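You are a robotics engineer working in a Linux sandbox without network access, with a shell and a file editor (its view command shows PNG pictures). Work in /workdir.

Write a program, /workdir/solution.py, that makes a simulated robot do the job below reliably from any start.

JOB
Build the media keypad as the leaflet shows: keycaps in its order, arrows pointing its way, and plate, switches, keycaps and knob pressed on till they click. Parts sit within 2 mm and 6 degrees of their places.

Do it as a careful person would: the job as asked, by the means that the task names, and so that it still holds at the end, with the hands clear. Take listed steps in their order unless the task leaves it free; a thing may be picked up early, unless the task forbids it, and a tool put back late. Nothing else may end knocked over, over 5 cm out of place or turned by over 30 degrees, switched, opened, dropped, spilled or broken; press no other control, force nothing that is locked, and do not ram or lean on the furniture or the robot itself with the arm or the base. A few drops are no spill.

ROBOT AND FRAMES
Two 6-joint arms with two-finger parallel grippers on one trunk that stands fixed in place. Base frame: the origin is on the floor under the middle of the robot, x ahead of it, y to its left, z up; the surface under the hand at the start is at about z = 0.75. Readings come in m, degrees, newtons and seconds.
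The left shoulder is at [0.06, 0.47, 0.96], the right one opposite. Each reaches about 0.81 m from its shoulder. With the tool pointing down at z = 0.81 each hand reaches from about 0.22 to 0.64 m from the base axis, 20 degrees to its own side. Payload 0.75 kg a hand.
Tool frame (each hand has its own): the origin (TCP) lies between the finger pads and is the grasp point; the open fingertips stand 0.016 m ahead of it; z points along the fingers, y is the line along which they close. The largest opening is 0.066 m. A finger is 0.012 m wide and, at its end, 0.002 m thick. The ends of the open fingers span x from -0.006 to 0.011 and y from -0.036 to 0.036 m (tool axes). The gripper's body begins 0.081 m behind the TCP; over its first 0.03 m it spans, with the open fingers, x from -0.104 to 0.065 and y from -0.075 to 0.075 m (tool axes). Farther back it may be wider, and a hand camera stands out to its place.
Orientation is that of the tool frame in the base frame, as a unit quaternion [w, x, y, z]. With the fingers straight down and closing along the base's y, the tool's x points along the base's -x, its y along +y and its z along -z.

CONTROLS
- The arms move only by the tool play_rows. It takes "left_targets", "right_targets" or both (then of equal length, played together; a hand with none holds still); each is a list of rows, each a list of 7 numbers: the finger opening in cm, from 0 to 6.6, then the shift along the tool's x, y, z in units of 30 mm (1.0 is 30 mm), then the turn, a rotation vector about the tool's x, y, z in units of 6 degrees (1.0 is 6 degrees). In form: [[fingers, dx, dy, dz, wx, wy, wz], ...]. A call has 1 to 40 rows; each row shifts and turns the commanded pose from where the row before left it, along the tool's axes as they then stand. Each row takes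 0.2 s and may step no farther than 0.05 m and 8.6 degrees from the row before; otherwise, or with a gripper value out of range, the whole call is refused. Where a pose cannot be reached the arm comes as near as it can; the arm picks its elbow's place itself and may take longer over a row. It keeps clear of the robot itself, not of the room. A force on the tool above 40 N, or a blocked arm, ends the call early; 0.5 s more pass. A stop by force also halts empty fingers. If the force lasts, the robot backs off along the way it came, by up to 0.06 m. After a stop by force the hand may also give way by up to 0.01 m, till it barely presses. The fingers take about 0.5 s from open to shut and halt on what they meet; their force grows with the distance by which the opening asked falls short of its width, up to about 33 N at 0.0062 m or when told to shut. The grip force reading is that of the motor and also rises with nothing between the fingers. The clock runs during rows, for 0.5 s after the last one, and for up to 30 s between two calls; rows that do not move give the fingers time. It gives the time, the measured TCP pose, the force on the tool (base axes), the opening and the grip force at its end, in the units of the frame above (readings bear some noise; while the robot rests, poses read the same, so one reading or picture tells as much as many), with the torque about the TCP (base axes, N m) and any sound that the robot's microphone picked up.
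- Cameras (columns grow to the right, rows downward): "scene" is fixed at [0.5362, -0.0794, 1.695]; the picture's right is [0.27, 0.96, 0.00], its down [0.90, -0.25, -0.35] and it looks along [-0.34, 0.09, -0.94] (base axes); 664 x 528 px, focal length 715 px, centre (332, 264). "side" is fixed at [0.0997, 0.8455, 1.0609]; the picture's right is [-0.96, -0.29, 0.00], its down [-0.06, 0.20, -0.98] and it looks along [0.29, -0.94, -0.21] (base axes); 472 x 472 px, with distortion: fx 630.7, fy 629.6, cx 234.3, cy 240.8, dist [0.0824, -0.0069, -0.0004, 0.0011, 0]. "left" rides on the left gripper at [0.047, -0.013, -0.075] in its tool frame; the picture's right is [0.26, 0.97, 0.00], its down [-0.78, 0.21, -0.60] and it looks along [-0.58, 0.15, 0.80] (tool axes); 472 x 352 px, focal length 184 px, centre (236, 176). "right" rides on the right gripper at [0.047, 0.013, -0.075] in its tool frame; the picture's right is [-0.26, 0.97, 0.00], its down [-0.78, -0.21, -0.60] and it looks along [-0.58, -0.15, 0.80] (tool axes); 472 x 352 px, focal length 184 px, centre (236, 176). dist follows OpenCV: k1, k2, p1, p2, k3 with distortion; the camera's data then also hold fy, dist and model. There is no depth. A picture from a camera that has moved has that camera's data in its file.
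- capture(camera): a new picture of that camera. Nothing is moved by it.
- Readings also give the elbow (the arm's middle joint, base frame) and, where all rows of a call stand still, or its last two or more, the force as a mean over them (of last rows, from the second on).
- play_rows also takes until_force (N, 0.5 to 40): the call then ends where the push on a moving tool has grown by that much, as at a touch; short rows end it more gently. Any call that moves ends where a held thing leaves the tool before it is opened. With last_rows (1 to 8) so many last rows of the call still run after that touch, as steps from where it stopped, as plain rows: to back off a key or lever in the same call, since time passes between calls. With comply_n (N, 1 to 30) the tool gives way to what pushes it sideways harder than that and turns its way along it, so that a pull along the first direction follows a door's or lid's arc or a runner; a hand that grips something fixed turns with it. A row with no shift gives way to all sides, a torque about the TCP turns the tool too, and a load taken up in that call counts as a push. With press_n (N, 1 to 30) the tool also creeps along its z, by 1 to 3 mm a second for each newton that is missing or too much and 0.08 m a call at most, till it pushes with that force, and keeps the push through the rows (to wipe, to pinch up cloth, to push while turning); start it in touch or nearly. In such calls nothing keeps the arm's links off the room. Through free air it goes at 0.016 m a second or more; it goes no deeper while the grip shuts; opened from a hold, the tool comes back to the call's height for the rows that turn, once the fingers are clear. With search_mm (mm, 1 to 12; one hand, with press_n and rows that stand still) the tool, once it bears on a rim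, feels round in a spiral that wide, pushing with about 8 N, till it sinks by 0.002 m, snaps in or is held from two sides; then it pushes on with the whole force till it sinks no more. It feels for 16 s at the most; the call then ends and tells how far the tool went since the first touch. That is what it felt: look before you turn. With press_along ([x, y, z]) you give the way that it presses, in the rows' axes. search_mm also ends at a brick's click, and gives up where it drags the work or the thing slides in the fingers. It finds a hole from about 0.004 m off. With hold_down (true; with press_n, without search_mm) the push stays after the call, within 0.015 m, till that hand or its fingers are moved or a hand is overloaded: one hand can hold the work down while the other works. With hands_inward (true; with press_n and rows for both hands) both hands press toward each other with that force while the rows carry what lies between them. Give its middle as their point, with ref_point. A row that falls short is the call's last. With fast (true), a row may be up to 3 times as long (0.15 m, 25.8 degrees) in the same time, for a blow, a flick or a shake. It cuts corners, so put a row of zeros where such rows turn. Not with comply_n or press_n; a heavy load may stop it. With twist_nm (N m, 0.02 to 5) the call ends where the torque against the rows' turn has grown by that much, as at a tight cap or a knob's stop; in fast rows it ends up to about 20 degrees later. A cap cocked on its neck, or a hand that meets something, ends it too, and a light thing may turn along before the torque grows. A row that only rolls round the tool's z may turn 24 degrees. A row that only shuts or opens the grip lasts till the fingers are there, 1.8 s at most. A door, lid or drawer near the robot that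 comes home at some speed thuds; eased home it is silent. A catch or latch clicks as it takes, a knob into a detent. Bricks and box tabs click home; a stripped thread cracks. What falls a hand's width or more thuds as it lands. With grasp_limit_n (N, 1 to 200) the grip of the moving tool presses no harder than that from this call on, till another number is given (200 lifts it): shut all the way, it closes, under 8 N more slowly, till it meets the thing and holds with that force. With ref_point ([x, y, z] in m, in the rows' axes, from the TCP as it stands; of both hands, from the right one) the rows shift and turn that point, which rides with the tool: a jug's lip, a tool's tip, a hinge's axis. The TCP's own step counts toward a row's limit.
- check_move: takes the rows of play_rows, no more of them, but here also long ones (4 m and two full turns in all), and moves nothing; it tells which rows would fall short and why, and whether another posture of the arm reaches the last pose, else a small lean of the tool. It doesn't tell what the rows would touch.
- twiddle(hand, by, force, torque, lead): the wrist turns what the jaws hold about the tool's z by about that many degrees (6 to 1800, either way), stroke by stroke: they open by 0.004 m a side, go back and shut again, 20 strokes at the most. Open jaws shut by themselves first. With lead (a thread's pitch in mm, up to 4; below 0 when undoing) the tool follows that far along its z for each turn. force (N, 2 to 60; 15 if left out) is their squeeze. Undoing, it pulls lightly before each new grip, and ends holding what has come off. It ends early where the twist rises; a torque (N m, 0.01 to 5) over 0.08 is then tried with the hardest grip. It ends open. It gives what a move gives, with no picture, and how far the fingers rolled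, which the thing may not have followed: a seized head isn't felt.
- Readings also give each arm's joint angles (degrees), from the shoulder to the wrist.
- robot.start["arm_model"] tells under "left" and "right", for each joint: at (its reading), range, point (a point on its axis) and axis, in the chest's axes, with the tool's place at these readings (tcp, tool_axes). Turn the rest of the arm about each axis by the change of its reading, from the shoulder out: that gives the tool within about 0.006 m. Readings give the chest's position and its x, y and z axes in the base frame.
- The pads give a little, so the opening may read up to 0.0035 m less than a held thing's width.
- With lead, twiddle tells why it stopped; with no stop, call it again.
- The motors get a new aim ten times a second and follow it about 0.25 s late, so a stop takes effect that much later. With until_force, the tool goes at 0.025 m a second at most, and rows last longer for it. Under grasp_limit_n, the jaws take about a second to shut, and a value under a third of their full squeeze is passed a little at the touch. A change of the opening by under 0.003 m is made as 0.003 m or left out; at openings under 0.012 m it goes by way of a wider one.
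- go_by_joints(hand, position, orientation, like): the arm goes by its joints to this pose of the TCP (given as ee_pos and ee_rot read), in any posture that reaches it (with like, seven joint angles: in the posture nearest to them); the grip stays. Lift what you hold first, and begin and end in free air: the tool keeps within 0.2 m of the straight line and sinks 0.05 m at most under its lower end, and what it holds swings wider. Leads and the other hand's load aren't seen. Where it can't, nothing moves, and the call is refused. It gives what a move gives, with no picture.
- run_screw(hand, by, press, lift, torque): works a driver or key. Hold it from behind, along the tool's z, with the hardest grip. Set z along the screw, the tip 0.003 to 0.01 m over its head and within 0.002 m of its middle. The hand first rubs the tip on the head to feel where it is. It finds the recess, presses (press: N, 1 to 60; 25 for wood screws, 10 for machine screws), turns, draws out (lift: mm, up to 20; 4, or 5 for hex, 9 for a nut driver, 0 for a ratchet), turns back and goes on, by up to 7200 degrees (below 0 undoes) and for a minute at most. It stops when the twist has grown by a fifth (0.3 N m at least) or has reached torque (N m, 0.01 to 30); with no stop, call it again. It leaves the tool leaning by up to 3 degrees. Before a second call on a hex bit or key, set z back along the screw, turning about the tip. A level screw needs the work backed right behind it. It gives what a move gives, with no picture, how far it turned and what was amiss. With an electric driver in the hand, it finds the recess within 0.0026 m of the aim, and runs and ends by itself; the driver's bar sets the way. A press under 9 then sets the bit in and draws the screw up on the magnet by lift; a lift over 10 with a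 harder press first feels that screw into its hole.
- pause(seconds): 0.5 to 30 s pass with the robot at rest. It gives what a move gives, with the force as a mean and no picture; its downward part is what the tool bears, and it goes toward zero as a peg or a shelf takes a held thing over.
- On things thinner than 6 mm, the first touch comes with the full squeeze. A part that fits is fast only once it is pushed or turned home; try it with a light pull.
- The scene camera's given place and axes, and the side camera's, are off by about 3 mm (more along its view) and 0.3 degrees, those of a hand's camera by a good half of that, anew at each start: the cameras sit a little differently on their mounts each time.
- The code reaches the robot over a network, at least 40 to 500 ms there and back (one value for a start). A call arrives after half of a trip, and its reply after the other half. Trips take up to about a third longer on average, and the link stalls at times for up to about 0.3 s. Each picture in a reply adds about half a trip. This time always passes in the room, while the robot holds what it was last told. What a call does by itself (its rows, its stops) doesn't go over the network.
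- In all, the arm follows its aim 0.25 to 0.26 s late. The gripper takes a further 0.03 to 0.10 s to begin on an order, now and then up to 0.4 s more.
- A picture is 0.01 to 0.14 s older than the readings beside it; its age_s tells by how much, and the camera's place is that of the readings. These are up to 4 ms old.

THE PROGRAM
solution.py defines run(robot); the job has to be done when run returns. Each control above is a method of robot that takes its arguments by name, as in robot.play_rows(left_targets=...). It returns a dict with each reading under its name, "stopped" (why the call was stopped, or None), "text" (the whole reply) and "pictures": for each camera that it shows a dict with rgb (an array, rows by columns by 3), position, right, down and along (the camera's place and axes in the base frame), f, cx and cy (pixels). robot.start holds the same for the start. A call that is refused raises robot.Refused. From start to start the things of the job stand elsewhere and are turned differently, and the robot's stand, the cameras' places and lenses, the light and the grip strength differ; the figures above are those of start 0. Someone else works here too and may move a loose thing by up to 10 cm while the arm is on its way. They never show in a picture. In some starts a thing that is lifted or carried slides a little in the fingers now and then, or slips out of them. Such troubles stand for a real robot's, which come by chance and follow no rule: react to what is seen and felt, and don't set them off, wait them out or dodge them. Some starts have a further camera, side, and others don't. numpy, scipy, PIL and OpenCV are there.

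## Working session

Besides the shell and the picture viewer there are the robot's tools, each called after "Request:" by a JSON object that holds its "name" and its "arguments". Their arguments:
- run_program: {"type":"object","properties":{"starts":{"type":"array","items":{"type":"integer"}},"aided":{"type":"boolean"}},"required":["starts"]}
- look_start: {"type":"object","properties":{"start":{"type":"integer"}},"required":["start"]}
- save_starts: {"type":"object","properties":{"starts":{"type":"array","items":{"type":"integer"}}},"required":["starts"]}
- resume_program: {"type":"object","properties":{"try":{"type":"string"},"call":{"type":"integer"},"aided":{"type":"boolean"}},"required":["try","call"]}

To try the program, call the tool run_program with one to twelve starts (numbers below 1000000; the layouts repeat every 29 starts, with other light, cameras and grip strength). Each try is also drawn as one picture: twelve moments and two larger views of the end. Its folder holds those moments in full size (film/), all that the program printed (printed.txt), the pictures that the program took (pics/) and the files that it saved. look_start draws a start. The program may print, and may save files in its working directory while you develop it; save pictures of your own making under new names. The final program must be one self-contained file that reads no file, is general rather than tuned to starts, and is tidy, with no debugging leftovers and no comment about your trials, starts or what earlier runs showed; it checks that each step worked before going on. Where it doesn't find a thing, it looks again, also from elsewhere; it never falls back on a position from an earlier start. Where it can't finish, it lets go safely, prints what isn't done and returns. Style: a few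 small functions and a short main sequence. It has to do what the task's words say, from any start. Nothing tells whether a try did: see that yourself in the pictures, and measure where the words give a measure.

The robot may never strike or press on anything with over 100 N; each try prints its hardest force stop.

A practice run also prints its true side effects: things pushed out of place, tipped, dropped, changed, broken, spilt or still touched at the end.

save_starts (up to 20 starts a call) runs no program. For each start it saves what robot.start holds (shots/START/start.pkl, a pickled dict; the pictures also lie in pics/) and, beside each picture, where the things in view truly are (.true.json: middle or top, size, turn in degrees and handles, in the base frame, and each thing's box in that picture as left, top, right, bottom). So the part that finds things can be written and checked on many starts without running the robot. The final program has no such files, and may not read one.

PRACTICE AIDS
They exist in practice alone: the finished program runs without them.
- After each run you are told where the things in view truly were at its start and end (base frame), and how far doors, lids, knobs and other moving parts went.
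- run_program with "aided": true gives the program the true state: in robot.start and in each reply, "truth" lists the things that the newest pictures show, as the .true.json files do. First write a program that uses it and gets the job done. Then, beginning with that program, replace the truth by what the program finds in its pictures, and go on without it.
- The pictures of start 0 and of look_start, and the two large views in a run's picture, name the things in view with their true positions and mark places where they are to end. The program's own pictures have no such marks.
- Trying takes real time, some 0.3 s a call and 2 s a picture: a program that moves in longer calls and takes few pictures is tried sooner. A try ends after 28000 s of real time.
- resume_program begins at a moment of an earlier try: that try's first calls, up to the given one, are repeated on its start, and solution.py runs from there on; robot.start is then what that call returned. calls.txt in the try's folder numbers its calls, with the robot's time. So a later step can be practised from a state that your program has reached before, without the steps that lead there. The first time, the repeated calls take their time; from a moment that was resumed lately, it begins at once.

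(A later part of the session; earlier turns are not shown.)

```bash
cd /workdir; cat src/d_arm.py src/e_room.py
```

```text
# ---------------------------------------------------------------- the arms

UPPER_ARM, FOREARM, HAND = np.array([0.0595, 0, 0.3]), 0.3, 0.1997
LOWEST = np.array([-170, -100, 28, -120, 14, -170]) * DEG
HIGHEST = np.array([170, 66, 170, 120, 122, 170]) * DEG
SAG = np.array([0, -0.95, -0.55, 0, 0, 0]) * DEG
FRICTION = np.array([0.28, 0.62, 0.36, 0.13, 0.1, 0.28]) * DEG
USUAL_LEAD = np.array([SAG - FRICTION, SAG + FRICTION])     # of the aim, for joints that turn down and up
STIFFNESS = np.array([43, 265, 227, 10.4, 37.1, 10.4])
FINGERTIP = np.array([3.5, 0, 16]) * MM
ERROR_SPREAD = np.r_[np.array([1, 1, 1, 2.5, 2.5, 3]) * DEG, [2 * MM] * 3, [0.15 * DEG] * 3, 6 * MM, 6 * MM, 2 * MM]


def finger_corners(side, width):
    """The corners of one finger in the tool frame."""
    profile = [(-1.5, 0, 16), (8.5, 0, 16), (-1.5, 2.5, 16), (8.5, 2.5, 16), (-22, 5, -40), (31, 5, -36),
               (-20, 31, -42), (21, 28, -38), (-22, 5, -80), (24, 5, -80), (-22, 33, -80), (33, 33, -55)]
    return (np.array(profile) * MM + [0, width / 2, 0]) * [1, side, 1]


def rows_needed(poses):
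    """Into how many rows the way through these evenly spaced poses has to be split."""
    steps = inv(poses[:-1]) @ poses[1:]
    sizes = np.linalg.norm(steps[:, :3, 3], axis=1) / (45 * MM), np.linalg.norm(rotation_vector(steps), axis=1) / (8 * DEG)
    return int(np.max(sizes) * len(steps)) + 1


class Arm:
    """One arm. Its poses are true ones: the readings corrected by the errors that `calibrate` finds."""

    def __init__(self, robot, side):
        self.robot, self.side = robot, side
        model = robot.start["arm_model"][side]
        self.shoulder = np.add(model["point"][1], robot.start["chest position"])
        self.handed = np.sign(model["axis"][0][2])
        self.error = np.zeros(15)           # joint offsets, camera mount, shift against the board
        self.lead = USUAL_LEAD
        self.read(robot.start)
        self.aim, self.grip, self.clicks = self.joints.copy(), self.width, 0
        self.part, self.held, self.span = None, None, 0     # what is in the hand, its pose there, and its width
        self.mount = inv(self.forward(self.joints)) @ camera_pose(robot.start["pictures"][side])

    def forward(self, q):
        a = np.moveaxis(q, -1, 0)
        return (shift(self.shoulder) @ about(Z, a[0]) @ about(Y, a[1]) @ shift(UPPER_ARM) @ about(Y, a[2])
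                @ shift(FOREARM * Z) @ about(Z, a[3]) @ about(Y, a[4]) @ shift(HAND * Z) @ about(Z, a[5]))

    def inverse(self, pose):
        x, y, z = np.moveaxis(pose[..., :3, 3] - HAND * pose[..., :3, 2] - self.shoulder, -1, 0)
        upper, crank = np.linalg.norm(UPPER_ARM), np.arctan2(UPPER_ARM[0], UPPER_ARM[2])
        bend = np.arccos(np.clip((x * x + y * y + z * z - upper ** 2 - FOREARM ** 2) / (2 * upper * FOREARM), -1, 1))
        swing = np.arctan2(y, x)
        pitch = np.arctan2(np.hypot(x, y), z) - np.arctan2(FOREARM * np.sin(bend), upper + FOREARM * np.cos(bend))
        wrist = about(Y, -pitch - bend) @ about(Z, -swing) @ pose
        return np.stack([swing, pitch - crank, bend + crank, np.arctan2(wrist[..., 1, 2], wrist[..., 0, 2]),
                         tilt_of(wrist), np.arctan2(wrist[..., 2, 1], -wrist[..., 2, 0])], -1)

    def true_pose(self, q, error=None):
        error = self.error if error is None else error
        return shift(error[12:]) @ self.forward(q + error[:6])

    def true_mount(self, error=None):
        error = self.error if error is None else error
        return shift(error[6:9]) @ self.mount @ turn(error[9:12])

    def joints_for(self, pose):
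        return self.inverse(shift(-self.error[12:]) @ pose) - self.error[:6]

    def reaches(self, pose):
        q = self.joints_for(pose)
        return ((q > LOWEST) & (q < HIGHEST)).all(-1)

    @property
    def pose(self):
        return self.true_pose(self.joints)

    def read(self, reply):
        w, *xyz = reply[self.side + "_ee_rot"]
        self.joints = self.inverse(shift(reply[self.side + "_ee_pos"]) @ turn(Rotation.from_quat([*xyz, w]).as_rotvec()))
        self.width, self.force = reply[self.side + "_width"], np.array(reply[self.side + "_wrist_force"])
        self.reply = reply

    def snap(self):
        """A picture of the hand camera, and the joints at which it was taken."""
        picture = self.robot.capture(camera=self.side)["pictures"][self.side]
        return picture, self.joints

    def view(self, picture, q):
        fingers = [carry(inv(self.true_mount()), finger_corners(side, self.width)) for side in (-1, 1)]
        return View(picture, self.true_pose(q) @ self.true_mount(), fingers)

    def look(self):
        return self.view(*self.snap())

    def aim_for(self, q, sense=0):
        """The aim that brings the joints to q against weight and friction, when they turn in this sense (-1 to 1)."""
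        reach = gap(backed(self.forward(q), HAND / MM)[..., :3, 3], self.shoulder)
        load = 1 + np.multiply.outer((reach - 0.4) / 0.55, [0, 1, 1, 0, 0, 0])
        return q + load * (self.lead.mean(0) + sense * (self.lead[1] - self.lead[0]) / 2)

    def order(self, control, aim, **arguments):
        """Calls one of the robot's controls that leaves the joints with this aim."""
        try:
            reply = control(**arguments)
        except self.robot.Refused as refusal:
            raise Declined(f"the {self.side} arm refused a move: {refusal}")
        self.read(reply)
        self.clicks += any(sound in reply["text"] for sound in ("snap", "click"))
        self.aim = self.joints if reply["stopped"] else aim
        if reply["stopped"]:
            raise Stopped(f"the {self.side} arm was stopped: {reply['stopped']}")

    def swing(self, q):
        """Goes to these joint angles, all joints together."""
        aim = self.aim_for(q)
        pose, d = self.forward(aim), aim / DEG * [self.handed, 1, 1, self.handed, 1, self.handed]
        *xyz, w = Rotation.from_matrix(pose[:3, :3]).as_quat()
        try:
            self.order(self.robot.go_by_joints, aim, hand=self.side, position=pose[:3, 3].tolist(), orientation=[w, *xyz],
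                       like=[*d[:2], 0, *d[2:]])
        except Declined:
            self.play([aim])

    def play(self, aims):
        """Plays rows through these joint aims, with more rows between those that lie far apart."""
        path = [self.aim]
        for aim in aims:
            path += list(np.linspace(path[-1], aim, rows_needed(self.forward(np.linspace(path[-1], aim, 9))) + 1)[1:])
        for first in range(0, len(path) - 1, 40):
            poses = self.forward(np.array(path[first:first + 41]))
            steps = inv(poses[:-1]) @ poses[1:]
            rows = np.c_[np.full(len(steps), self.grip * 100), steps[:, :3, 3] / 0.03, rotation_vector(steps) / (6 * DEG)]
            self.order(self.robot.play_rows, path[first + len(steps)], **{self.side + "_targets": rows.tolist()})

    def slide(self, goal, step=15 * MM):
        """Goes straight to the goal."""
        start = self.pose
        swivel, way = rotation_vector(goal @ inv(start)), goal[:3, 3] - start[:3, 3]
        count = int(np.clip(np.ceil(max(np.linalg.norm(way) / step, np.linalg.norm(swivel) / (6 * DEG))), 1, 39))
        share = np.linspace(0, 1, count + 1)[:, None]
        path = self.joints_for(moved_to(turn(share * swivel) @ start, start[:3, 3] + share * way))
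        self.play(self.aim_for(path[1:], np.clip(np.diff(path, axis=0) * count / (0.1 * DEG), -1, 1)))

    def settle(self, goal, onward, within=0.7 * MM):
        """Comes to rest at the goal with each joint turning as it will on its way onward, and learns from each miss."""
        q = self.joints_for(goal)
        way = self.joints_for(moved_to(goal, goal[:3, 3] + 4.5 * MM * onward)) - q
        sense = np.sign(way + np.array([1, 0, 0, 1, 0, 1]) * 0.1 * DEG)
        back = q - 0.7 * way - sense * 0.25 * DEG
        for gain in (0.8, 0.6, 0.6, 0.6, 0.6):
            self.play([self.aim_for(back, -1.3 * sense)] * 2 + list(self.aim_for(np.linspace(back, q, 4)[1:], sense)))
            lead = self.lead + gain * np.clip(q - self.joints, -DEG, DEG) * np.where([sense < 0, sense > 0], 1, 0.3)
            self.lead = np.clip(lead, USUAL_LEAD - 1.5 * DEG, USUAL_LEAD + 1.5 * DEG)
            if np.linalg.norm((goal - self.pose)[:3, 3] * [1, 1, 0.6]) < within:
                break

    def push(self, rest, force, rows=4):
        """Aims the soft joints past `rest` so that the fingertips press straight down with this force."""
        tips = carry(self.true_pose(rest + np.vstack([np.zeros(6), np.eye(6) * 1e-4])), FINGERTIP)
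        aim = self.aim_for(rest) - force * (tips[1:, 2] - tips[0, 2]) / 1e-4 / STIFFNESS
        self.play(np.linspace(self.aim, aim, rows + 1)[1:])

    def set_grip(self, width):
        self.grip = width
        self.play([self.aim])

    def holds(self):
        return self.part is not None and self.span - 3.6 < self.width / MM < self.span + 1.5

    def check_hold(self):
        if not self.holds():
            raise Trouble(f"the {self.part.name} is not in the {self.side} hand as it should be")

    def take(self, part, pose, width, middle):
        """Shuts the fingers on a bit of the part that lies at this pose; they centre that bit between them."""
        self.set_grip(0)
        held = inv(self.pose) @ pose
        self.part, self.held, self.span = part, shift(-carry(held, middle) * Y) @ held, width
        self.check_hold()

    def release(self):
        self.part = None
        self.set_grip((self.span + 11) * MM)


# ---------------------------------------------------------------- keeping clear of things

MARGINS = np.array([-2, 0, 1, 2, 3, 5, 8, 12])
LEAFLET_LEAN = 27 * DEG


def along_outline(outline, spacing):
    return np.vstack([np.linspace(a, b, int(np.linalg.norm(b - a) / spacing) + 1, endpoint=False)
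                      for a, b in zip(outline, np.roll(outline, -1, 0))])


def hand_points(width):
    """Points all over a hand whose fingers stand `width` apart; those of its body lie a little outside it."""
    layers = []
    for z in (16, 12, 8, 4, 0, -7, -14, -22, -31, -40, -60):
        back, front, thick = [np.interp(z, (-40, -20, 16), sizes) for sizes in ((-22, -14, -1.5), (31, 16, 8.5), (31, 18, 2))]
        layers += [(oblong(front - back, thick, (front + back) / 2, side * (width / MM + thick) / 2), z, 9 - z / 2)
                   for side in (-1, 1)]
    for outline, levels in ((oblong(58, 158), (-77, -102)), (oblong(28, 56, 55), (-66, -92)),
                            (oblong(60, 70, -78), (-91, -138)), (disc(100, corners=12), (-130, -170, -220))):
        layers += [(outline, z, 16) for z in levels]
    return np.vstack([at_height(along_outline(outline, max(spacing, 5)), z) for outline, z, spacing in layers])


class Relief:
    """How high things stand around the board, with their outlines widened by each of MARGINS (mm)."""

    ORIGIN = np.array([450, 600])

    def __init__(self, board, leaflet, blocks):
        self.to_board = inv(board)
        x, y = np.meshgrid(np.arange(-450, 600) * MM, np.arange(-600, 400) * MM)
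        (ax, ay, _, a), (bx, by, _, b) = (inv(leaflet) @ board)[:2]
        behind, beside = bx * x + by * y + b, abs(ax * x + ay * y + a)
        height = (TABLE_Z + (beside < 0.215) * np.clip(behind / np.tan(LEAFLET_LEAN), 0, 0.27)).astype(np.float32)
        for pose, outline, top in blocks:
            cover = np.zeros(height.shape, np.uint8)
            cv2.fillConvexPoly(cover, self.cells(carry(pose, at_height(outline, 0))), 1)
            np.maximum(height, pose[2, 3] + top * MM, out=height, where=cover > 0)
        self.heights = {margin: (cv2.dilate if margin > 0 else cv2.erode)(height, cv2.getStructuringElement(
            cv2.MORPH_ELLIPSE if margin < 5 else cv2.MORPH_RECT, (2 * abs(margin) + 1,) * 2)) for margin in MARGINS}

    def cells(self, points):
        return (carry(self.to_board, points)[..., :2] / MM + self.ORIGIN + 0.5).astype(np.int32)

    def tops(self, points, margins):
        column, row = np.moveaxis(self.cells(points).clip(0, [1049, 999]), -1, 0)
        return [self.heights[margin].take(row * 1050 + column) for margin in margins]

    def room(self, points):
        """The widest margin that each set of points keeps, or -9 where it runs into something."""
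        return np.r_[-9, MARGINS][sum((points[..., 2] > top).all(-1) for top in self.tops(points, MARGINS))]


def travel(arm, goal, relief):
    """Takes the hand and what it holds to the goal, as low as is safe."""
    points, routes = hand_points(arm.grip), []
    if arm.part:
        points = np.vstack([hand_points(arm.width), carry(arm.held, arm.part.corners)])
    for rise, pull in ((0, 0), (15, 0), (35, 0), (35, 40), (70, 20), (70, 90), (120, 60), (120, 150)):
        lifted = [shift(rise * MM * Z + pull * MM * unit(arm.shoulder - pose[:3, 3])) @ pose for pose in (arm.pose, goal)]
        stops = np.clip([arm.joints, *arm.joints_for(np.array(lifted + [goal]))], LOWEST, HIGHEST)
        path = np.vstack([np.linspace(a, b, count) for a, b, count in zip(stops, stops[1:], (5, 30, 5))])
        rooms = [relief.room(carry(arm.true_pose(path), points) - sag * MM * Z) for sag in (2, 12)]
        routes.append((np.sum((12 - np.array(rooms)) ** 2 * [[4], [1]]) + rise + pull, rise, stops))
    _, rise, stops = min(routes, key=lambda route: route[0])
    arm.play(arm.aim_for(stops[1 if rise else 3:]))
    arm.swing(stops[-1])                # rows add up small errors, and this clears them
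```

```bash
cd /workdir; cat src/f_bench.py src/g_cal.py
```

```text
# ---------------------------------------------------------------- finding the board and calibrating

def top_view(view, image, frame, half, pixel):
    """The plane z = 0 of `frame` as seen from above, and the frame's x, y of each of its pixels."""
    grid = np.stack(np.meshgrid(*[np.arange(-h, h, pixel) for h in half]), -1)
    pixels = view.project(carry(frame, np.insert(grid, 2, 0, axis=-1).reshape(-1, 3))).reshape(grid.shape)
    return sample(image * view.open, pixels), grid


def find_board(view):
    """The pose of the project board: its x runs to the robot's right, its y away from the robot."""
    found, (red, green, _) = [], np.moveaxis(view.image, -1, 0)
    for yaw in np.arange(-110, -69, 2) * DEG:
        frame = flat(0.4, 0.1, MAT_Z, yaw)
        mint, grid = top_view(view, np.clip((green - red) / (green + 40), -0.2, 0.2), frame, (0.65, 0.4), 3 * MM)
        pattern = np.pad(np.pad(np.zeros((55, 182), np.float32), 6, constant_values=1), 6, constant_values=-0.9)
        _, best, _, (column, row) = cv2.minMaxLoc(cv2.filter2D(mint, -1, pattern, borderType=cv2.BORDER_CONSTANT))
        found.append((best, frame @ shift([*grid[row, column], 0])))
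    guess = max(found, key=lambda item: item[0])[1]
    place = lambda x: [inv(view.pose) @ guess @ flat(x[0], x[1], 0, x[2])]
    x, _ = align([(view, MAT_EDGES)], place, [0.01, 0.01, 2 * DEG], (6, 4, 2))
    x, quality = align([(view, MAT_EDGES), (view, RACK_EDGES)], lambda x: place(x) * 2, [0.01, 0.01, 2 * DEG], (2, 1.5), x)
    return guess @ flat(x[0], x[1], 0, x[2]), quality


def find_leaflet(view, board):
    """The pose of the middle of the leaflet's foot, at the height of the mat."""
    x, y = np.array([(x, 0) for x in range(-200, 201, 5)] + [(x, y) for x in (-210, 210) for y in range(5, 60, 3)]).T
    border = np.c_[x, y * np.sin(LEAFLET_LEAN), y * np.cos(LEAFLET_LEAN) - 11] * MM
    inward = np.where((y > 0)[:, None], -np.sign(x)[:, None] * X, Y) * 2 * MM
    dx, dy, yaw = np.mgrid[-24:25:3, -12:13, -4:4.1:0.5].reshape(3, -1)
    poses = board @ shift(np.c_[dx, dy + 132, 0 * dx] * MM) @ about(Z, yaw * DEG)
    bluish = np.log((view.image[..., 2] + 5) / (view.image[..., 0] + 5))
    step = sample(bluish, view.project(carry(poses, border + inward))) - sample(bluish, view.project(carry(poses, border - inward)))
    return poses[np.argmax(step.clip(-0.3, 0.3).sum(1) - np.hypot(dx, 3 * dy) / 30)]


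def spot_long_part(view, board, edges, height, roll):
    """Poses at which the picture shows something like these edges, this high over the mat and so far rolled."""
    level = np.median(edges[:, 2])
    frame, pixel, flat_edges = raised(board, height) @ shift(level * Z), 1.5 * MM, edges[abs(edges[:, 2] - level) < 6 * MM]
    tops = [top_view(view, view.image[..., colour], frame, (0.39, 0.17), pixel) for colour in range(3)]
    slopes = np.array([np.gradient(np.log(top + 20)) for top, _ in tops])
    lines = ((slopes[:, 1] + 1j * slopes[:, 0]) ** 2).sum(0)
    lines = [cv2.GaussianBlur(half / (abs(lines) + 0.03), (0, 0), 0.7) for half in (lines.real, lines.imag)]
    eye = (inv(frame) @ view.pose)[:3, 3]
    flatten = np.array([1, 1j, -(eye[0] + 1j * eye[1]) / eye[2]])
    spins, scores = about(Z, np.arange(0, 360, 2) * DEG) @ about(X, roll) @ shift(-level * Z), []
    for spin in spins:
        cells = np.round(carry(spin, flat_edges[:, :3]) @ flatten / pixel) + 62 + 62j
        pattern = np.zeros((125, 125), complex)
        np.add.at(pattern, (cells.imag.astype(int), cells.real.astype(int)), -(rotate(spin, flat_edges[:, 3:6]) @ flatten) ** 2)
        scores.append(sum(cv2.filter2D(image, -1, half, borderType=cv2.BORDER_CONSTANT)
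                          for image, half in zip(lines, (pattern.real, pattern.imag))))
    best, spin = np.max(scores, 0), np.argmax(scores, 0)
    guesses = [frame @ shift([*tops[0][1][peak], 0]) @ spins[spin[peak]] for peak in sorted(peaks(best, 2, 0), key=lambda peak: -best[peak])[:30]]
    return [guess @ half_turn for guess in guesses for half_turn in HALF_TURNS]


def peaks(image, radius, least):
    return list(zip(*np.nonzero((image >= cv2.dilate(image, np.ones((2 * radius + 1,) * 2))) & (image > least))))


def fit_errors(arm, shots, board, marks):
    """Finds the arm's errors from hand-camera pictures of its fingertips, the board and `marks` (edges, rough pose)."""
    views, joints = [arm.view(*shot) for shot in shots], np.array([q for _, q in shots])
    fingers = View(dict(shots[0][0], rgb=np.percentile([picture["rgb"] for picture, _ in shots], 80, axis=0)))
    marks = [(MAT_EDGES, board), (RACK_EDGES, board)] + marks
    spread = np.r_[ERROR_SPREAD, [0] * 6, [3 * MM, 3 * MM, DEG] * (len(marks) - 2)]
    sights = [(fingers, FINGER_EDGES)] + [(view, edges) for edges, _ in marks for view in views]

    def place(x):
        cameras = inv(arm.true_pose(joints, x[:15]) @ arm.true_mount(x[:15]))
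        poses = [pose @ flat(dx, dy, 0, yaw) for (_, pose), (dx, dy, yaw) in zip(marks, x[15:].reshape(-1, 3))]
        return np.concatenate([[inv(arm.true_mount(x[:15]))]] + [cameras @ pose for pose in poses])

    x = np.zeros(len(spread))
    for count, reaches in ((1, (12, 9, 6, 4, 2)), (1 + len(views), (35, 30, 25, 18, 12, 8, 5)),
                           (len(sights), (10, 7, 5, 4, 3, 2, 2, 1.5))):
        x, quality = align(sights[:count], place, spread + 1e-9, reaches, x)
    return x[:15], quality


def parking(arm):
    """The arm's joints on its way out of the scene camera's sight: drawn in, then swung outward, then perhaps stretched."""
    eye = np.array(arm.robot.start["pictures"]["scene"]["position"])
    swings, reaches = np.sign(arm.shoulder[1]) * np.r_[0:121:15, 75:121:15] * DEG, np.repeat([0.18, 0.42], [9, 4])
    bases = shift(arm.shoulder) @ about(Z, swings)
    poses = bases @ pointing_down(np.outer(reaches, X) + 0.04 * Z, 0)
    stops = arm.inverse(poses)
    elbows, wrists = carry(bases @ about(Y, stops[:, 1]), UPPER_ARM), carry(poses, -HAND * Z)
    limbs = np.linspace([bases[:, :3, 3], elbows, wrists], [elbows, wrists, poses[:, :3, 3]], 5, axis=1).reshape(15, -1, 1, 3) - eye
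    radii = np.r_[[0.05] * 10, 0.06, 0.08, 0.11, 0.08, 0.05][:, None, None]
    sights = unit(at_height(np.mgrid[230:581:30, -280:481:30].reshape(2, -1).T, MAT_Z / MM) - eye)
    hidden = ((np.linalg.norm(np.cross(limbs, sights), axis=-1) < radii) & ((limbs * sights).sum(-1) > -radii / 2)).any(0).mean(-1)
    best = np.argmin(hidden + 0.01 * abs(swings) + 0.1 * reaches)
    return stops[np.unique([0, np.argmax(swings == swings[best]), best])]


def calibrate(arm, board, marks):
    """Looks at the board from several sides and learns how the arm's readings are off."""
    side, shots, arm.error = np.sign(arm.shoulder[1]), [], 0 * arm.error
    stops = [(200, -70, 150, 0, 0), (180, -30, 110, -60, 20), (180, -30, 100, 60, -10), (70, -60, 120, 50, 15),
             (70, -40, 100, -50, -10), (0, -70, 150, 0, 25), (0, -20, 100, 70, 0), (-80, -50, 110, -30, 10),
             (130, -50, 90, -85, 0), (130, -40, 130, 20, -15)]
    for along, across, height, yaw, lean in stops:
        point = carry(board, np.array([-side * (along + 40 * (side < 0)), across, height]) * MM)
        out = (point - arm.shoulder) * [1, 1, 0]
        point -= unit(out) * max(0, np.linalg.norm(out) - 0.53)
        point[0] = np.clip(point[0], 0.26, 1)
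        goal = pointing_down(point, np.arctan2(out[1], out[0]) + yaw * DEG, -lean * DEG)
        if arm.reaches(goal):
            arm.swing(arm.joints_for(goal))
            shots.append(arm.snap())
    arm.error, quality = fit_errors(arm, shots, board, marks)
    if quality < 0.3:
        raise Trouble(f"the {arm.side} hand's camera does not show the board as expected")
```

```bash
cd /workdir; cat src/h_parts.py src/i_bench.py
```

```text
# ---------------------------------------------------------------- recognising small parts

def to_segment(points, a, b):
    """The squared distance from the segment between a and b."""
    x, y, (dx, dy) = points[..., 0] - a[0], points[..., 1] - a[1], b - a
    share = np.clip((x * dx + y * dy) / (dx * dx + dy * dy + 1e-9), 0, 1)
    return (x - share * dx) ** 2 + (y - share * dy) ** 2


def find_paints(view, board):
    """Notes for each pixel how likely it shows each of PAINTS, and any thing at all. The mat sets the white balance."""
    level = np.log(view.image + 5)
    hue = level[..., ::2] - level[..., 1:2]
    spots = view.project(carry(board, at_height(np.mgrid[-285:286:5, -95:96:5].reshape(2, -1).T, 0)))
    on_mat = sample(hue, spots)[(sample(view.open, spots) > 0.99) & (sample(view.image, spots).max(1) < 245)]
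    mat = MINT
    for spread in (0.15, 0.08, 0.04):
        weights = np.exp(-((on_mat - mat) ** 2).sum(1) / spread ** 2 / 2)
        mat = (weights @ on_mat + 1e-3 * MINT) / (weights.sum() + 1e-3)
    hue -= (mat - MINT).astype(np.float32)
    depth = np.linalg.norm(hue, axis=2)
    misfit = [to_segment(hue, 0.55 * np.float32(full), 4 * np.float32(full)) / (0.04 + 0.14 * depth) ** 2 for full in HUES.values()]
    misfit += [(depth / 0.065) ** 2, np.minimum(to_segment(hue, MINT, WOOD), to_segment(hue, WOOD, PLYWOOD)) / 0.05 ** 2]
    *hues, grey, ground = np.exp(-np.minimum(misfit, 50) / 2).astype(np.float32)
    light = level.mean(2)
    light -= cv2.blur(light * ground, (45, 45)) / (cv2.blur(ground, (45, 45)) + 1e-9)
    pale, dark, lit = 1 / (1 + np.exp([-5 * (light + 0.8), 6 * (light + 0.5), -8 * (light + 0.65)]))
    scale = view.open / (sum(hues) + grey + ground + 0.03)
    view.shares = np.dstack([*hues, grey * pale, grey * dark + ground * (1 - lit), ground * lit]) * scale[..., None]
    view.cover = (sum(hues) + grey) * scale


def likeness(view, skin, poses):
    """For each pose, the area (mm²) on which the picture shows the part's paints rather than the ground."""
    placed = (inv(view.pose) @ poses).astype(np.float32)
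    facing = np.maximum(-np.einsum("ni,nij->nj", unit(placed[:, :3, 3]), placed[:, :3, :3]) @ skin[:, 3:6].T, 0)
    rows, columns, count = view.shares.shape
    column, row = np.moveaxis(view.pixels(carry(placed, skin[:, :3])).astype(np.int32), -1, 0)
    cell = (row.clip(0, rows - 1) * columns + column.clip(0, columns - 1)) * count
    return (facing * (view.shares.take(cell + skin[:, 6].astype(int)) - view.shares.take(cell + count - 1))).sum(1)


def off_board(board, points):
    """How far (mm) the points lie outside the board's outline."""
    return (abs(carry(inv(board), points)[..., :2]) / MM - [295, 105]).max(-1)


def floor_under(board, points):
    return board[2, 3] - (off_board(board, points) > 2) * (MAT_Z - TABLE_Z)


def grounded(kind, poses, floor):
    """These poses, raised or lowered till the part stands on the floor."""
    return shift(np.multiply.outer(floor - carry(poses, kind.corners)[..., 2].min(-1), Z)) @ poses


def lying(kind, board, rest, guesses):
    """Poses of a part that rests at this tilt, for rows of x, y, yaw and lean about x and y."""
    points = guesses[:, :3] * [1, 1, 0]
    poses = turn(guesses[:, [3, 4, 2]] * [1, 1, 0]) @ about(Z, guesses[:, 2]) @ about(Y, rest * DEG)
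    poses[:, :3, 3] = points - poses[:, :3, 2] * kind.middle * MM
    return grounded(kind, poses, floor_under(board, points))


def search(views, board, point, kind, rest, leaning, random):
    """The likeliest pose near the point for a part that lies at this tilt, or leans from there."""
    skin = kind.skin[::4] * [1, 1, 1, 4, 4, 4, 1]
    spread = np.array([5 * MM, 5 * MM, 2, 0.45 * leaning, 0.45 * leaning])
    best = np.array([[*point[:2], 0, 0, 0]])
    for count, keep in ((600, 24), (300, 12), (200, 8), (150, 5), (100, 1)):
        guesses = np.vstack([best, np.resize(best, (count, 5)) + random.normal(size=(count, 5)) * spread])
        poses = lying(kind, board, rest, guesses)
        in_edge = abs(off_board(board, centre(kind, poses)) - 4) < 2 - leaning
        scores = np.mean([likeness(view, skin, poses) for view in views], 0) - 0.5 * (gap(guesses, point) / MM) ** 2
        scores -= 999 * (in_edge | (np.hypot(*guesses[:, 3:].T) > 55 * DEG))
        best = guesses[np.argsort(-scores)[:keep]]
        spread = np.minimum(spread * 0.55, [2 * MM, 2 * MM, 0.3, 0.2, 0.2])
    return lying(kind, board, rest, best)[0]


def centre(kind, pose):
    return carry(pose, kind.middle * MM * Z)


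def mark_contrast(views, kind, poses):
    """How clearly (-1 to 1) the pictures show the part's mark, for each alias of its pose in them."""
    points, normal, paints = kind.marked[:, :3], unit(kind.marked[0, 3:6]), kind.marked[:, 6]
    mark = paints != paints[0]
    total, weight = 0, 0.5
    for view, pose in zip(views, poses):
        pixels = view.project(carry(pose @ kind.aliases, points))
        light = np.log(sample(view.image, pixels) + 5).mean(2)
        step = (light[:, mark].mean(1) - light[:, ~mark].mean(1)) * (1 if paints[mark][0] == PAINTS.index("white") else -1)
        facing = rotate(pose @ kind.aliases, normal) @ unit(view.pose[:3, 3] - centre(kind, pose))
        facing = np.clip(facing - 0.3, 0, 1) * sample(view.open, pixels).mean(1) ** 4
        total, weight = total + facing * np.tanh(2.5 * (step - 0.22)), weight + facing
    return total / weight


def fit_part(views, kind, guess, leaning):
    """Refines the pose by the part's edges, with each view a little off; gives how well it explains them, and the pose."""
    middle = shift(centre(kind, guess))
    spread = np.r_[np.array([6, 6, 6] if leaning else [1, 1, 6]) * DEG, np.tile([1.8, 1.8, 0.4], len(views)) * MM]
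    poses = lambda x: shift(x[3:].reshape(-1, 3)) @ middle @ turn(x[:3]) @ inv(middle) @ guess
    place = lambda x: inv([view.pose for view in views]) @ poses(x)
    sights = [(view, kind.edges) for view in views]
    x, _ = align(sights, place, spread, (4, 3, 2))
    guess = guess @ kind.aliases[np.argmax(mark_contrast(views, kind, poses(x)))]
    x, quality = align(sights, place, spread, (2, 1.5), x)
    paints = np.mean([likeness(view, kind.skin, pose[None]) for view, pose in zip(views, poses(x))])
    pose = moved_to(poses(x)[0], poses(x)[:, :3, 3].mean(0))
    looks = paints / 700 + 0.2 * mark_contrast(views, kind, poses(x))[0]
    return quality + looks - 0.17 * leaning + 0.05 * upright(pose) - 0.07 * (kind is SWITCH), pose


def upright(pose):
    return tilt_of(pose) < 15 * DEG


def readings(views, board, point, kinds):
    """What may lie at the point: rows of score, kind and pose."""
    paints = np.mean([paints_at(view, point + np.mgrid[-8:9:2, -8:9:2, 0:1].reshape(3, -1).T * MM) for view in views], 0)
    found, random = [], np.random.default_rng(0)
    for kind in kinds:
        for rest, leaning in 2 * [(rest, False) for rest in kind.rests] + 3 * [(0, True), (0, True), (kind.rests[-1], True)] + [(kind.rests[1], True)]:
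            if resemblance(kind, paints) > 0.3:
                score, pose = fit_part(views, kind, search(views, board, point, kind, rest, leaning, random), leaning)
                found.append((score, kind, grounded(kind, pose, floor_under(board, centre(kind, pose)))))
    return found


def propped_readings(views, board, point, kind):
    """Like `readings`, for a keycap that leans on the rack or on a stand."""
    found, spots = [], [spot for spot in board @ WALL_SPOTS if gap(spot[:3, 3], point) < 10 * MM]
    for spot, tilt, back in itertools.product(spots, (100, 115, 130, 145), (0, 2.5)):
        guess = spot @ shift(-back * MM * X) @ about(Y, tilt * DEG) @ shift(-kind.middle * MM * Z)
        score, pose = fit_part(views, kind, grounded(kind, guess, MAT_Z), True)
        found.append((score + 0.19, kind, grounded(kind, pose, MAT_Z)))
    return found


def paints_at(view, points):
    column, row = view.project(points).astype(int).clip(0, np.array(view.open.shape[::-1]) - 1).T
    return view.shares[row, column].mean(0)


def resemblance(kind, paints):
    """How well (0 to 1) a mix of paints suits this kind of part."""
    own = np.bincount(kind.skin[:, 6].astype(int), minlength=len(PAINTS)) / len(kind.skin)
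    return np.sqrt(own * paints / (paints[:-1].sum() + 1e-3)).sum()


# ---------------------------------------------------------------- what lies where

@dataclass(eq=False)
class Big:
    """One of the long parts. Its frame lies in the middle of its underside."""
    name: str
    edges: np.ndarray
    blocks: list            # outlines and their heights
    width: float
    hold: float             # the height of the fingertips on it
    height: float           # at which it lies over the mat at first
    handle: tuple = None    # x, width and hold of a bit by which it can be lifted from above, however it lies
    pose: np.ndarray = None
    home: np.ndarray = None
    lost: bool = False      # whether it may no longer lie at its pose
    littered: bool = False  # whether a small part may have fallen on it

    @property
    def corners(self):
        return at_height(along_outline(oblong(160, self.width), 8), 0)

    def on_stands(self):
        return (self.home is not None and gap(self.pose[:3, 3], self.home[:3, 3]) < 20 * MM
                and abs(carry(inv(self.home) @ self.pose, self.corners)[:, 2]).max() < 4 * MM)

    def lies_at(self, places):
        ends = at_height(oblong(146, 24), 0)
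        return np.linalg.norm(carry(places, ends) - carry(self.pose, ends), axis=-1).max(-1).min() < 3.7 * MM


@dataclass(eq=False)
class Thing:
    """A loose small part; its kind and pose are known once it has been looked at closely."""
    point: np.ndarray
    paints: np.ndarray
    kind: Kind = None
    pose: np.ndarray = None

    def block(self):
        if self.pose is None:
            return shift(self.point), disc(21), 9
        corners = carry(self.pose, self.kind.corners) / MM
        return np.eye(4), cv2.convexHull(corners[:, :2].astype(np.float32))[:, 0], corners[:, 2].max()


class Bench:
    """The robot's two arms, and what it knows of the things before it."""

    def __init__(self, robot):
        self.robot = robot
        self.arms = self.left, self.right = Arm(robot, "left"), Arm(robot, "right")
        self.plate = Big("plate", PLATE_EDGES, [(oblong(160, 46), 5)], 46, 0.3, 8, (KEY_X[2:4].mean(), 5, 1))
        self.circuit = Big("circuit board", CIRCUIT_EDGES, [(oblong(154, 40), 1.6), (disc(16, KNOB_X), 20)], 40, -3.5, 8,
                           (KNOB_X, 12, 2.6))
        self.keypad = Big("case", CASE_EDGES, [(oblong(160, 46), 14), (oblong(66, 34), 19), (oblong(150, 4), 25)], 46, 4, 0)
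        self.big, self.loose = [self.plate, self.circuit, self.keypad], []

    def relief(self, without=None, fixed_only=False):
        blocks = [(self.board, oblong(590, 210), 0), (self.board, RACK, 6.2),
                  (np.eye(4), oblong(354, 2000), 850),                          # the robot's stand
                  (self.leaflet, oblong(1200, 300, 0, 178), 25),                # tools beside the leaflet
                  (self.leaflet, oblong(300, 300, -470, -60), 40)]              # the dish
        blocks += [(self.board, stand, 8) for stand in STANDS]
        blocks += [(part.pose, *block) for part in self.big if part is not without for block in part.blocks]
        blocks += [thing.block() for thing in self.loose if thing is not without and not fixed_only]
        return Relief(self.board, self.leaflet, blocks)

    def over_rack(self, point):
        return bool((abs(carry(inv(self.board), point)[:2] / MM - RACK.mean(0)) < np.ptp(RACK, axis=0) / 2 + 3).all())

    def sort_out(self, view):
        """Keeps those paints of the view that lie over the bare mat or table, and the bright ones over the dark rack."""
        pixels = np.stack(np.meshgrid(*[np.arange(size) + 0.5 for size in view.open.shape[::-1]]), -1)
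        x, y, _ = np.moveaxis(carry(inv(self.leaflet), view.hits(pixels, TABLE_Z)) / MM, -1, 0)
        fixed, behind = self.relief(fixed_only=True), np.zeros(x.shape)
        for level in MAT_Z + np.array([2, 6, 12, 18, 24, 31, 38]) * MM:
            points = view.hits(pixels, level)
            top = fixed.tops(points, [2])[0]
            behind = np.maximum(behind, (top - MAT_Z) * (top > level) * (points[..., 0] > 0.185))
        low = (x > -295) & (x < 358) & (y > -265) & (y < np.where(abs(x) < 216, -1, 25)) & (behind < 7 * MM)
        bare = low & (behind == 0)
        find_paints(view, self.board)
        view.shares[..., :-1] *= low[..., None]
        view.shares[~bare, -3:-1] = view.shares[~bare, -3:-1] ** 3 * [1, 0]
        view.cover = np.clip(2.5 * np.where(bare, view.cover, view.shares[..., :-1].sum(2)) - 1.25, 0, 1)
        return view

    def note_loose(self, view, near=None, steepest=42 * DEG):
        """Brings the list of loose parts up to date with this view. Around `near` it adds none that may be mere glare."""
        steep = lambda point: unit(view.pose[:3, 3] - point)[2] > np.cos(steepest)
        patch = np.mgrid[-4:5:2, -4:5:2, 0:1].reshape(3, -1).T * MM
        self.sort_out(view)
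        self.loose = [thing for thing in self.loose
                      if not (steep(thing.point) and paints_at(view, thing.point + patch)[-1] > 0.9)]
        frame = self.board @ shift([20 * MM, 0, 5 * MM])
        cover, grid = top_view(view, view.cover, frame, (0.36, 0.17), 1.5 * MM)
        cover = cv2.GaussianBlur(cover, (0, 0), 3)
        cover -= np.maximum(*[cv2.morphologyEx(cover, cv2.MORPH_OPEN, np.ones(line)) for line in ((1, 41), (41, 1))])
        for peak in sorted(peaks(cover, 4, 0.23), key=lambda peak: -cover[peak]):
            point = carry(frame, [*grid[peak], 0])
            paints = paints_at(view, point + patch)
            point = view.hits(view.project(point), floor_under(self.board, point) + 6 * MM)
            wanted = near is None or gap(point, near) < 50 * MM and paints[PAINTS.index("white")] < 0.8 * paints[:-1].sum()
            if wanted and steep(point) and all(gap(point, thing.point) > 13 * MM for thing in self.loose):
                self.loose.append(Thing(point, paints))
        return view

    def note_big(self, view, part):
        """Finds a long part in a picture from afar; a lost one may lean."""
        find_paints(view, self.board)
        green = view.shares[..., PAINTS.index("green")]
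        paint = green if part is self.circuit else view.cover - green
        inside = at_height(along_outline(oblong(150, 36), 5), np.median(part.edges[:, 2]) / MM)
        homes = [other.home for other in self.big if other is not part and other.pose is not None and not other.lost and other.on_stands()]

        def worth(fit):
            pose, quality = fit
            own = part.home is not None and gap(pose[:3, 3], part.home[:3, 3]) < 12 * MM
            taken = any(gap(pose[:3, 3], home[:3, 3]) < 40 * MM for home in homes)
            painted = sample(paint, view.project(carry(pose, inside))).mean()
            return quality + 0.3 * painted + 0.15 * own - 0.3 * taken - 0.15 * self.over_rack(pose[:3, 3])

        rolls, give = ((-40, -22, 0, 22, 40), 5) if part.lost else ((0,), 0.1)
        guesses = [guess for roll in rolls for guess in spot_long_part(view, self.board, part.edges, part.height, roll * DEG)]
        part.pose, _ = max([refine([view], part.edges, guess, (2, 2, 0.1, give, give, 1.5), (3, 2, 1.5)) for guess in guesses], key=worth)

    def scene(self):
        return View(self.robot.capture(camera="scene")["pictures"]["scene"])

    def park(self, *arms):
        for arm in arms:
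            stops = parking(arm)
            if not np.allclose(arm.joints, stops[-1], atol=4 * DEG):
                travel(arm, arm.true_pose(stops[0]), self.relief())
                for joints in stops[1:]:
                    arm.swing(joints)

    def use(self, arm):
        """Takes the other arm out of this one's way, and this one back from its side."""
        self.park(self.left if arm is self.right else self.right)
        *way, parked = parking(arm)
        if np.allclose(arm.joints, parked, atol=4 * DEG):
            for joints in way[::-1]:
                arm.swing(joints)
        return arm

    def survey(self):
        self.park(*self.arms)
        self.loose = []
        return self.note_loose(self.scene(), steepest=70 * DEG)

    def get_ready(self):
        """Finds the board and the things on it, and calibrates both arms against them."""
        for arm in self.arms:
            for joints in parking(arm):
                arm.swing(joints)
        view = self.scene()
        self.board, quality = find_board(view)
        if quality < 0.25:
            raise Trouble("the project board is not to be seen")
        self.leaflet = find_leaflet(view, self.board)
        self.plate.home, self.circuit.home = self.board @ shift(np.array([[-195, -45, 8], [-195, 45, 8]]) * MM)
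        for part in self.big:
            self.note_big(view, part)
        self.note_loose(view, steepest=70 * DEG)
        for arm in (self.right, self.left):
            calibrate(self.use(arm), self.board, [(part.edges, part.pose) for part in self.big])
```

```bash
cd /workdir; cat src/j_plan.py src/k_handle.py
```

```text
# ---------------------------------------------------------------- choosing grasps

APPROACH = 30               # mm along the fingers
REGRASP = 10                # the cost of setting a part down and taking it anew
YAWS, LEANS, SLANTS = np.arange(0, 360, 30), np.arange(-50, 51, 5), np.arange(0, 360, 5)


def gripping(height, slant=0.0, depth=0.0, x=0.0):
    """The tool's pose in a part's frame, its tips `depth` past the point at this height."""
    return pointing_down(np.array([x, 0, height]) * MM, 0, slant) @ shift(depth * MM * Z - FINGERTIP)


def opening(kind):
    return (kind.width + 8) * MM


def strain(arm, poses):
    """How awkward these poses are for the arm; infinite where it cannot come and go."""
    q = np.array([arm.joints_for(each) for each in (poses, backed(poses, APPROACH), raised(poses, 25))])
    slack = np.minimum(q - LOWEST, HIGHEST - q).min(0) / DEG
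    cost = np.exp(-slack.clip(0) / [2, 2, 11, 10, 5, 4]) @ [4, 4, 16, 4, 4, 4] + 8 * (1 + poses[..., 2, 2])
    return np.where((slack > 0).all(-1) & (poses[..., 2, 2] < -0.5), cost, np.inf)


def effort(arm, poses, relief, width):
    """The strain of these poses, plus a cost for how near the hand comes to other things."""
    cost = strain(arm, poses)
    room = relief.room(carry(poses[cost < np.inf], hand_points(width)))
    cost[cost < np.inf] += np.where(room < -2, np.inf, 16 * np.exp(-room / 2))
    return cost


def free_spots(bench, relief):
    """Clear places on the mat, spread out from where both hands reach."""
    points = carry(bench.board, at_height(np.mgrid[-270:271:6, -78:79:6].reshape(2, -1).T, 0))
    room = relief.room(points[:, None] + at_height(np.vstack([disc(26, corners=16), disc(12, corners=6)]), 1))
    order = np.argsort(abs(points[:, 1]) + abs(points[:, 0] - 0.33) / 2 - room * 0.01)
    spots = []
    for point in points[order][room[order] >= 5]:
        if all(gap(point, spot) > 25 * MM for spot in spots):
            spots.append(point)
    return shift(spots[:30])


def wall_spots(bench, relief):
    spots = bench.board @ WALL_SPOTS
    return spots[relief.room(carry(spots, at_height(np.mgrid[-16:1:4, -12:13:4].reshape(2, -1).T, -7))) >= 2]


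class Regrasps:
    """The cheapest ways of getting a held part upright into the left hand by setting it down and taking it anew.

    A grasp's slant is the angle between the fingers and the part's own down, about the line along which they close.
    """

    def __init__(self, bench, kind, relief):
        free = free_spots(bench, relief)
        self.spots = np.concatenate([free, wall_spots(bench, relief)]) if PROPPED in kind.rests else free
        poses = self.spots[:, None, None] @ about(Z, YAWS * DEG)[:, None] @ gripping(4.5, LEANS * DEG)
        self.efforts = np.array([effort(arm, poses, relief, opening(kind)) for arm in bench.arms])     # arm, spot, yaw, lean
        straight = np.max([np.roll(self.efforts[0, :, :, len(LEANS) // 2], 3 * i, 1) for i in range(4)], 0)
        at_wall = (np.arange(len(self.spots)) >= len(free))[:, None]
        self.holding = np.full((2, len(SLANTS)), np.inf)                                              # arm, slant
        for _ in range(5):
            self.letting_go = np.full((len(SLANTS), *straight.shape), np.inf)                          # tilt, spot, yaw
            for rest in kind.rests:
                taking = [(self.efforts + self.holding[:, None, None, np.round((LEANS - tilt) / 5).astype(int) % 72]).min((0, 3))
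                          for tilt in (rest, -rest)]
                lying_so = np.minimum(taking[0], np.roll(taking[1], 6, 1))
                if rest in (0, 180):
                    lying_so = np.minimum(lying_so, np.roll(lying_so, 3, 1))
                if rest == 0:
                    lying_so = np.minimum(lying_so, straight)
                lying_so = np.where(at_wall & (YAWS == 0) if rest == PROPPED else ~at_wall, lying_so, np.inf)
                for tilt, cost in ((rest, lying_so), (-rest, np.roll(lying_so, 6, 1))):
                    topple = (wrap(SLANTS - tilt, 360) / (8 if rest else 17)) ** 4
                    self.letting_go = np.minimum(self.letting_go, REGRASP + cost + topple[:, None, None])
            self.holding = np.array([[self.placings(hand, slant).min() for slant in SLANTS] for hand in (0, 1)])

    def placings(self, hand, slant):
        """The whole cost by spot, yaw and lean at which this hand may set the part down."""
        return self.efforts[hand] + np.moveaxis(self.letting_go[np.round((LEANS - slant) / 5).astype(int) % 72], 0, -1)

    def best_placing(self, hand, slant):
        costs = self.placings(hand, slant)
        spot, yaw, lean = np.unravel_index(np.argmin(costs), costs.shape)
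        return self.spots[spot] @ pointing_down(0 * Z, YAWS[yaw] * DEG, LEANS[lean] * DEG)


def choose_grasp(bench, thing, seat, reluctance):
    """The arm and grasp with which best to take the part, and that grasp's effort; `reluctance` weighs against regrasps."""
    kind, relief = thing.kind, bench.relief(without=thing)
    turns = about(Z, np.linspace(0, 2 * np.pi, max(4, kind.turns), endpoint=False))
    fitting = strain(bench.left, seat @ HALF_TURNS @ gripping(kind.hold)).clip(0, 999)
    grasps = turns @ gripping(kind.hold)
    costs = effort(bench.left, thing.pose @ grasps, relief, opening(kind))
    costs += [fitting[0], np.inf, fitting[1], np.inf] if kind.turns == 1 else fitting.min()
    options = [(costs - fitting.min(), bench.left, grasps)]
    if options[0][0].min() > REGRASP + reluctance:
        for arm, onward in zip(bench.arms, Regrasps(bench, kind, relief).holding):
            for x, height, fault in [(0, 4.5, 0), (0, 7.8, 8)] + [(-4, 4.5, 4), (4, 4.5, 4)] * (kind is not KNOB):
                grasps = turns[:, None] @ gripping(kind.middle, SLANTS * DEG, max(kind.middle - height, -0.8), x)
                costs = effort(arm, thing.pose @ grasps, relief, opening(kind)) + onward + fault + reluctance
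                options.append((costs.ravel(), arm, grasps.reshape(-1, 4, 4)))
    costs, arm, grasps = min(options, key=lambda option: option[0].min())
    grasp = grasps[np.argmin(costs)]
    return arm, grasp, effort(arm, thing.pose @ grasp[None], relief, opening(kind))[0] if costs.min() < np.inf else np.inf


def choose_any_grasp(bench, thing):
    """Like `choose_grasp`, for a hemmed-in part that may be taken by any two sides or corners; also gives the opening."""
    relief, corners, options = bench.relief(without=thing), carry(thing.pose, thing.kind.corners), []
    low = corners[:, 2].min()
    for spin in about(Z, np.arange(0, 360, 10) * DEG):
        tools = shift([*thing.point[:2], low]) @ spin @ gripping(max(4.5, (thing.point[2] - low) / MM - 2), LEANS * DEG)
        width = 2 * abs((corners - thing.point) @ spin[:3, 1]).max() + 6 * MM
        for arm in bench.arms:
            costs = effort(arm, tools, relief, width) + (width - opening(thing.kind)) / (2 * MM)
            options.append((arm, inv(thing.pose) @ tools[np.argmin(costs)], costs.min(), width))
    return min(options, key=lambda option: option[2])


def seated_tools(bench, seat):
    """The poses at which the left hand, with its fingers across the keypad, has the part that it holds in the seat."""
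    arm = bench.left
    tools = seat @ about(Z, np.linspace(0, 2 * np.pi, arm.part.turns, endpoint=False)) @ inv(arm.held)
    across = abs(tools[:, 1, 1])
    return bench.keypad.pose @ tools[(across > max(0.95, across.max() - 1e-3)) & (tools[:, 2, 2] < -0.95)]


# ---------------------------------------------------------------- looking at small parts and moving them

def look_closely(bench, arm, point, earlier):
    """A close view of the point, from another side than the earlier views."""
    relief = bench.relief()
    yaw, lean = np.mgrid[0:360:15, -40:41:20].reshape(2, -1) * DEG
    poses = np.concatenate([pointing_down(point, yaw, lean) @ shift(np.array([x, 0, -50]) * MM) for x in (-8, -45)])
    sights = unit((poses @ arm.true_mount())[:, :3, 3] - point)
    cost = abs(arm.joints_for(poses) - arm.joints).max(1) + 100 * ~arm.reaches(poses) + np.repeat([0, 4], len(yaw))
    cost -= relief.room(carry(raised(poses, -10), hand_points(45 * MM)))
    cost += 8 * np.maximum(0, np.arccos(sights[:, 2]) - (45 if earlier else 25) * DEG)
    for view in earlier:
        cost += 8 * np.maximum(0, 35 * DEG - np.arccos(np.clip(sights @ unit(view.pose[:3, 3] - point), -1, 1)))
    arm.grip = 45 * MM
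    travel(arm, poses[np.argmin(cost)], relief)
    return bench.note_loose(arm.look(), point)


def inspect(bench, thing):
    """Finds out what the thing is and how it lies, or strikes it from the list."""
    left, right = [gap(thing.point, arm.shoulder) for arm in bench.arms]
    arm = bench.use(bench.left if left < max(0.58, right) else bench.right)
    floors = [bench.board] + [raised(bench.board, 6.2)] * bench.over_rack(thing.point)
    views = [look_closely(bench, arm, thing.point, [])]
    while thing in bench.loose and len(views) < 4:
        views.append(look_closely(bench, arm, thing.point, views))
        found = [reading for floor in floors for reading in readings(views, floor, thing.point, [thing.kind] if thing.kind else KINDS)]
        for kind in {kind for _, kind, _ in found if PROPPED in kind.rests}:
            found += propped_readings(views, bench.board, thing.point, kind)
        score, kind, pose = max(found, key=lambda reading: reading[0], default=(0, None, None))
        if score < 0.3:
            break
        rivals = [rival for rival, other, lie in found
                  if other is not kind or lie[:3, 2] @ pose[:3, 2] < 0.95 or abs(lie[2, 3] - pose[2, 3]) > 4 * MM]
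        if len(views) == 4 or score > max(rivals, default=0) + 0.1:
            thing.kind, thing.pose, thing.point = kind, pose, centre(kind, pose)
            return
    bench.loose = [other for other in bench.loose if other is not thing]


def overviews(bench, arms):
    """Pictures of the whole table, each searched for loose parts: the scene camera's, then those of these hands."""
    yield bench.survey()
    for arm in arms:
        for x, y in itertools.product((-250, -120, 10, 140) if arm is bench.left else (310, 180), (-100, 90)):
            point = carry(bench.board, np.array([x, y, 0]) * MM)
            out = (point - arm.shoulder) * [1, 1, 0]
            goal = pointing_down(point, np.arctan2(out[1], out[0]) + np.pi * (y < 0), 0) @ shift(-0.1 * Z)
            if arm.reaches(goal):
                travel(bench.use(arm), goal, bench.relief())
                yield bench.note_loose(arm.look())


def find(bench, kind):
    """A loose part of this kind whose pose is known."""
    for _ in itertools.chain([None], overviews(bench, bench.arms)):
        for _ in range(10):
            likely = [thing for thing in bench.loose if thing.kind is kind or not thing.kind and resemblance(kind, thing.paints) > 0.3]
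            if not likely:
                break
            thing = max(likely, key=lambda thing: 2 if thing.kind else resemblance(kind, thing.paints))
            if thing.pose is None:
                inspect(bench, thing)
            if thing in bench.loose and thing.kind is kind:
                return thing
    raise Missing(f"no {kind.name} is to be seen")


def measure_held(arm, view):
    """Brings the pose of the held small part up to date from this picture."""
    arm.check_hold()
    kind, guess = arm.part, arm.pose @ arm.held
    frame = moved_to(arm.pose, centre(kind, guess))
    pose, quality = locate(view, kind.edges, guess, (1.5, 0.7, 1, 2, 4, 2), frame)
    if quality < 0.3:
        fits = [locate(view, kind.edges, frame @ about(Y, angle * DEG) @ inv(frame) @ guess, (3, 1, 2, 3, 6, 3), frame) for angle in (-20, 0, 20)]
        pose, _ = max(fits + [(pose, quality + 0.05)], key=lambda fit: fit[1])
    contrast = mark_contrast([view], kind, [pose])
    contrast[0] += 0.25
    arm.held = inv(arm.pose) @ pose @ kind.aliases[np.argmax(contrast)]


def reach_for(bench, arm, thing, grasp, width):
    """Puts the open fingers around the part; gives the part's pose as it was seen last."""
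    arm.grip = width + 10 * MM
    travel(bench.use(arm), backed(thing.pose @ grasp, APPROACH), bench.relief())
    view = bench.note_loose(arm.look(), thing.point)
    pose, quality = locate(view, thing.kind.edges, thing.pose, (2.5, 2.5, 0.2, 1, 1, 3), shift(thing.point))
    if quality < 0.15 or thing not in bench.loose:
        raise Trouble(f"the {thing.kind.name} is no longer where it was")
    arm.grip, goal = width, pose @ grasp
    arm.slide(backed(goal, 15), 5 * MM)
    arm.settle(backed(goal, 12), goal[:3, 2], MM)
    arm.slide(goal, 3 * MM)
    if np.linalg.norm((goal - arm.pose)[:3, 3]) > 1.2 * MM:
        arm.play([arm.aim + np.clip(arm.joints_for(goal) - arm.joints, -0.5 * DEG, 0.5 * DEG)])
    bench.loose.remove(thing)
    return pose


def pick_up(bench, arm, thing, grasp):
    kind = thing.kind
    arm.take(kind, reach_for(bench, arm, thing, grasp, opening(kind)), kind.width, kind.middle * MM * Z)
    arm.slide(raised(backed(arm.pose, 10), 20))
    measure_held(arm, arm.look())


def set_down(bench, arm):
    """Sets the held part down on a free spot, turned as far toward upright as the hand can; gives it as a loose thing."""
    kind, held, relief = arm.part, arm.held, bench.relief()
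    slant = np.arctan2(held[0, 2], -held[2, 2]) / DEG
    tool = Regrasps(bench, kind, relief).best_placing(bench.arms.index(arm), slant)
    pose = grounded(kind, shift(tool[:3, 3] - centre(kind, tool @ held)) @ tool @ held, MAT_Z)
    goal = pose @ inv(held)
    travel(arm, raised(backed(goal, 12), 12), relief)
    arm.slide(backed(goal, 10))
    arm.settle(backed(goal, 6), goal[:3, 2], MM)
    arm.check_hold()
    arm.slide(backed(goal, -1), 2 * MM)
    arm.release()
    bench.loose.append(Thing(centre(kind, pose), None, kind))
    arm.slide(backed(goal, APPROACH))
    return bench.loose[-1]


def move_into_the_open(bench, thing, arm, grasp, width):
    """Carries a hemmed-in part to a free spot as it lies."""
    pose = reach_for(bench, arm, thing, grasp, width)
    arm.set_grip(0)
    level = flat(*centre(thing.kind, pose), np.arctan2(-arm.pose[0, 1], arm.pose[1, 1]))
    width, corners = max(arm.width / MM, 9), carry(inv(level) @ pose, thing.kind.corners)
    arm.take(replace(thing.kind, width=width, middle=0, rests=(0,), corners=corners), level, width, corners.mean(0))
    arm.slide(raised(backed(arm.pose, 10), 20))
    set_down(bench, arm).kind = thing.kind


def make_room(bench, thing, worth):
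    """Moves the part, or else a neighbour, into the open if that takes less effort than `worth`; tells whether it did."""
    near = sorted(bench.loose, key=lambda other: gap(other.point, thing.point))
    for other in [other for other in near if gap(other.point, thing.point) < 45 * MM]:
        if other.pose is None:
            inspect(bench, other)
        if other not in bench.loose:
            return True
        arm, grasp, cost, width = choose_any_grasp(bench, other)
        if cost < worth:
            move_into_the_open(bench, other, arm, grasp, width)
            return True
    return False


def fetch(bench, kind, seat):
    """Gets a part of this kind upright into the left hand; gives the tool's pose that would seat it."""
    for moves in range(12):
        thing = find(bench, kind)
        arm, grasp, cost = choose_grasp(bench, thing, bench.keypad.pose @ seat, 3 * moves)
        if cost > 18 + 3 * moves and make_room(bench, thing, cost - 6):
            continue
        if cost == np.inf:
            raise Trouble(f"no hand can get at the {kind.name}")
        pick_up(bench, arm, thing, grasp)
        if arm is bench.left and carry(inv(arm.held), FINGERTIP)[2] / MM > kind.hold - 3.5:
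            tools = [tool for tool in seated_tools(bench, seat) if strain(arm, tool) < np.inf]
            if tools:
                return min(tools, key=lambda tool: strain(arm, tool))
        set_down(bench, arm)
    raise Trouble(f"the {kind.name} would not come upright")
```

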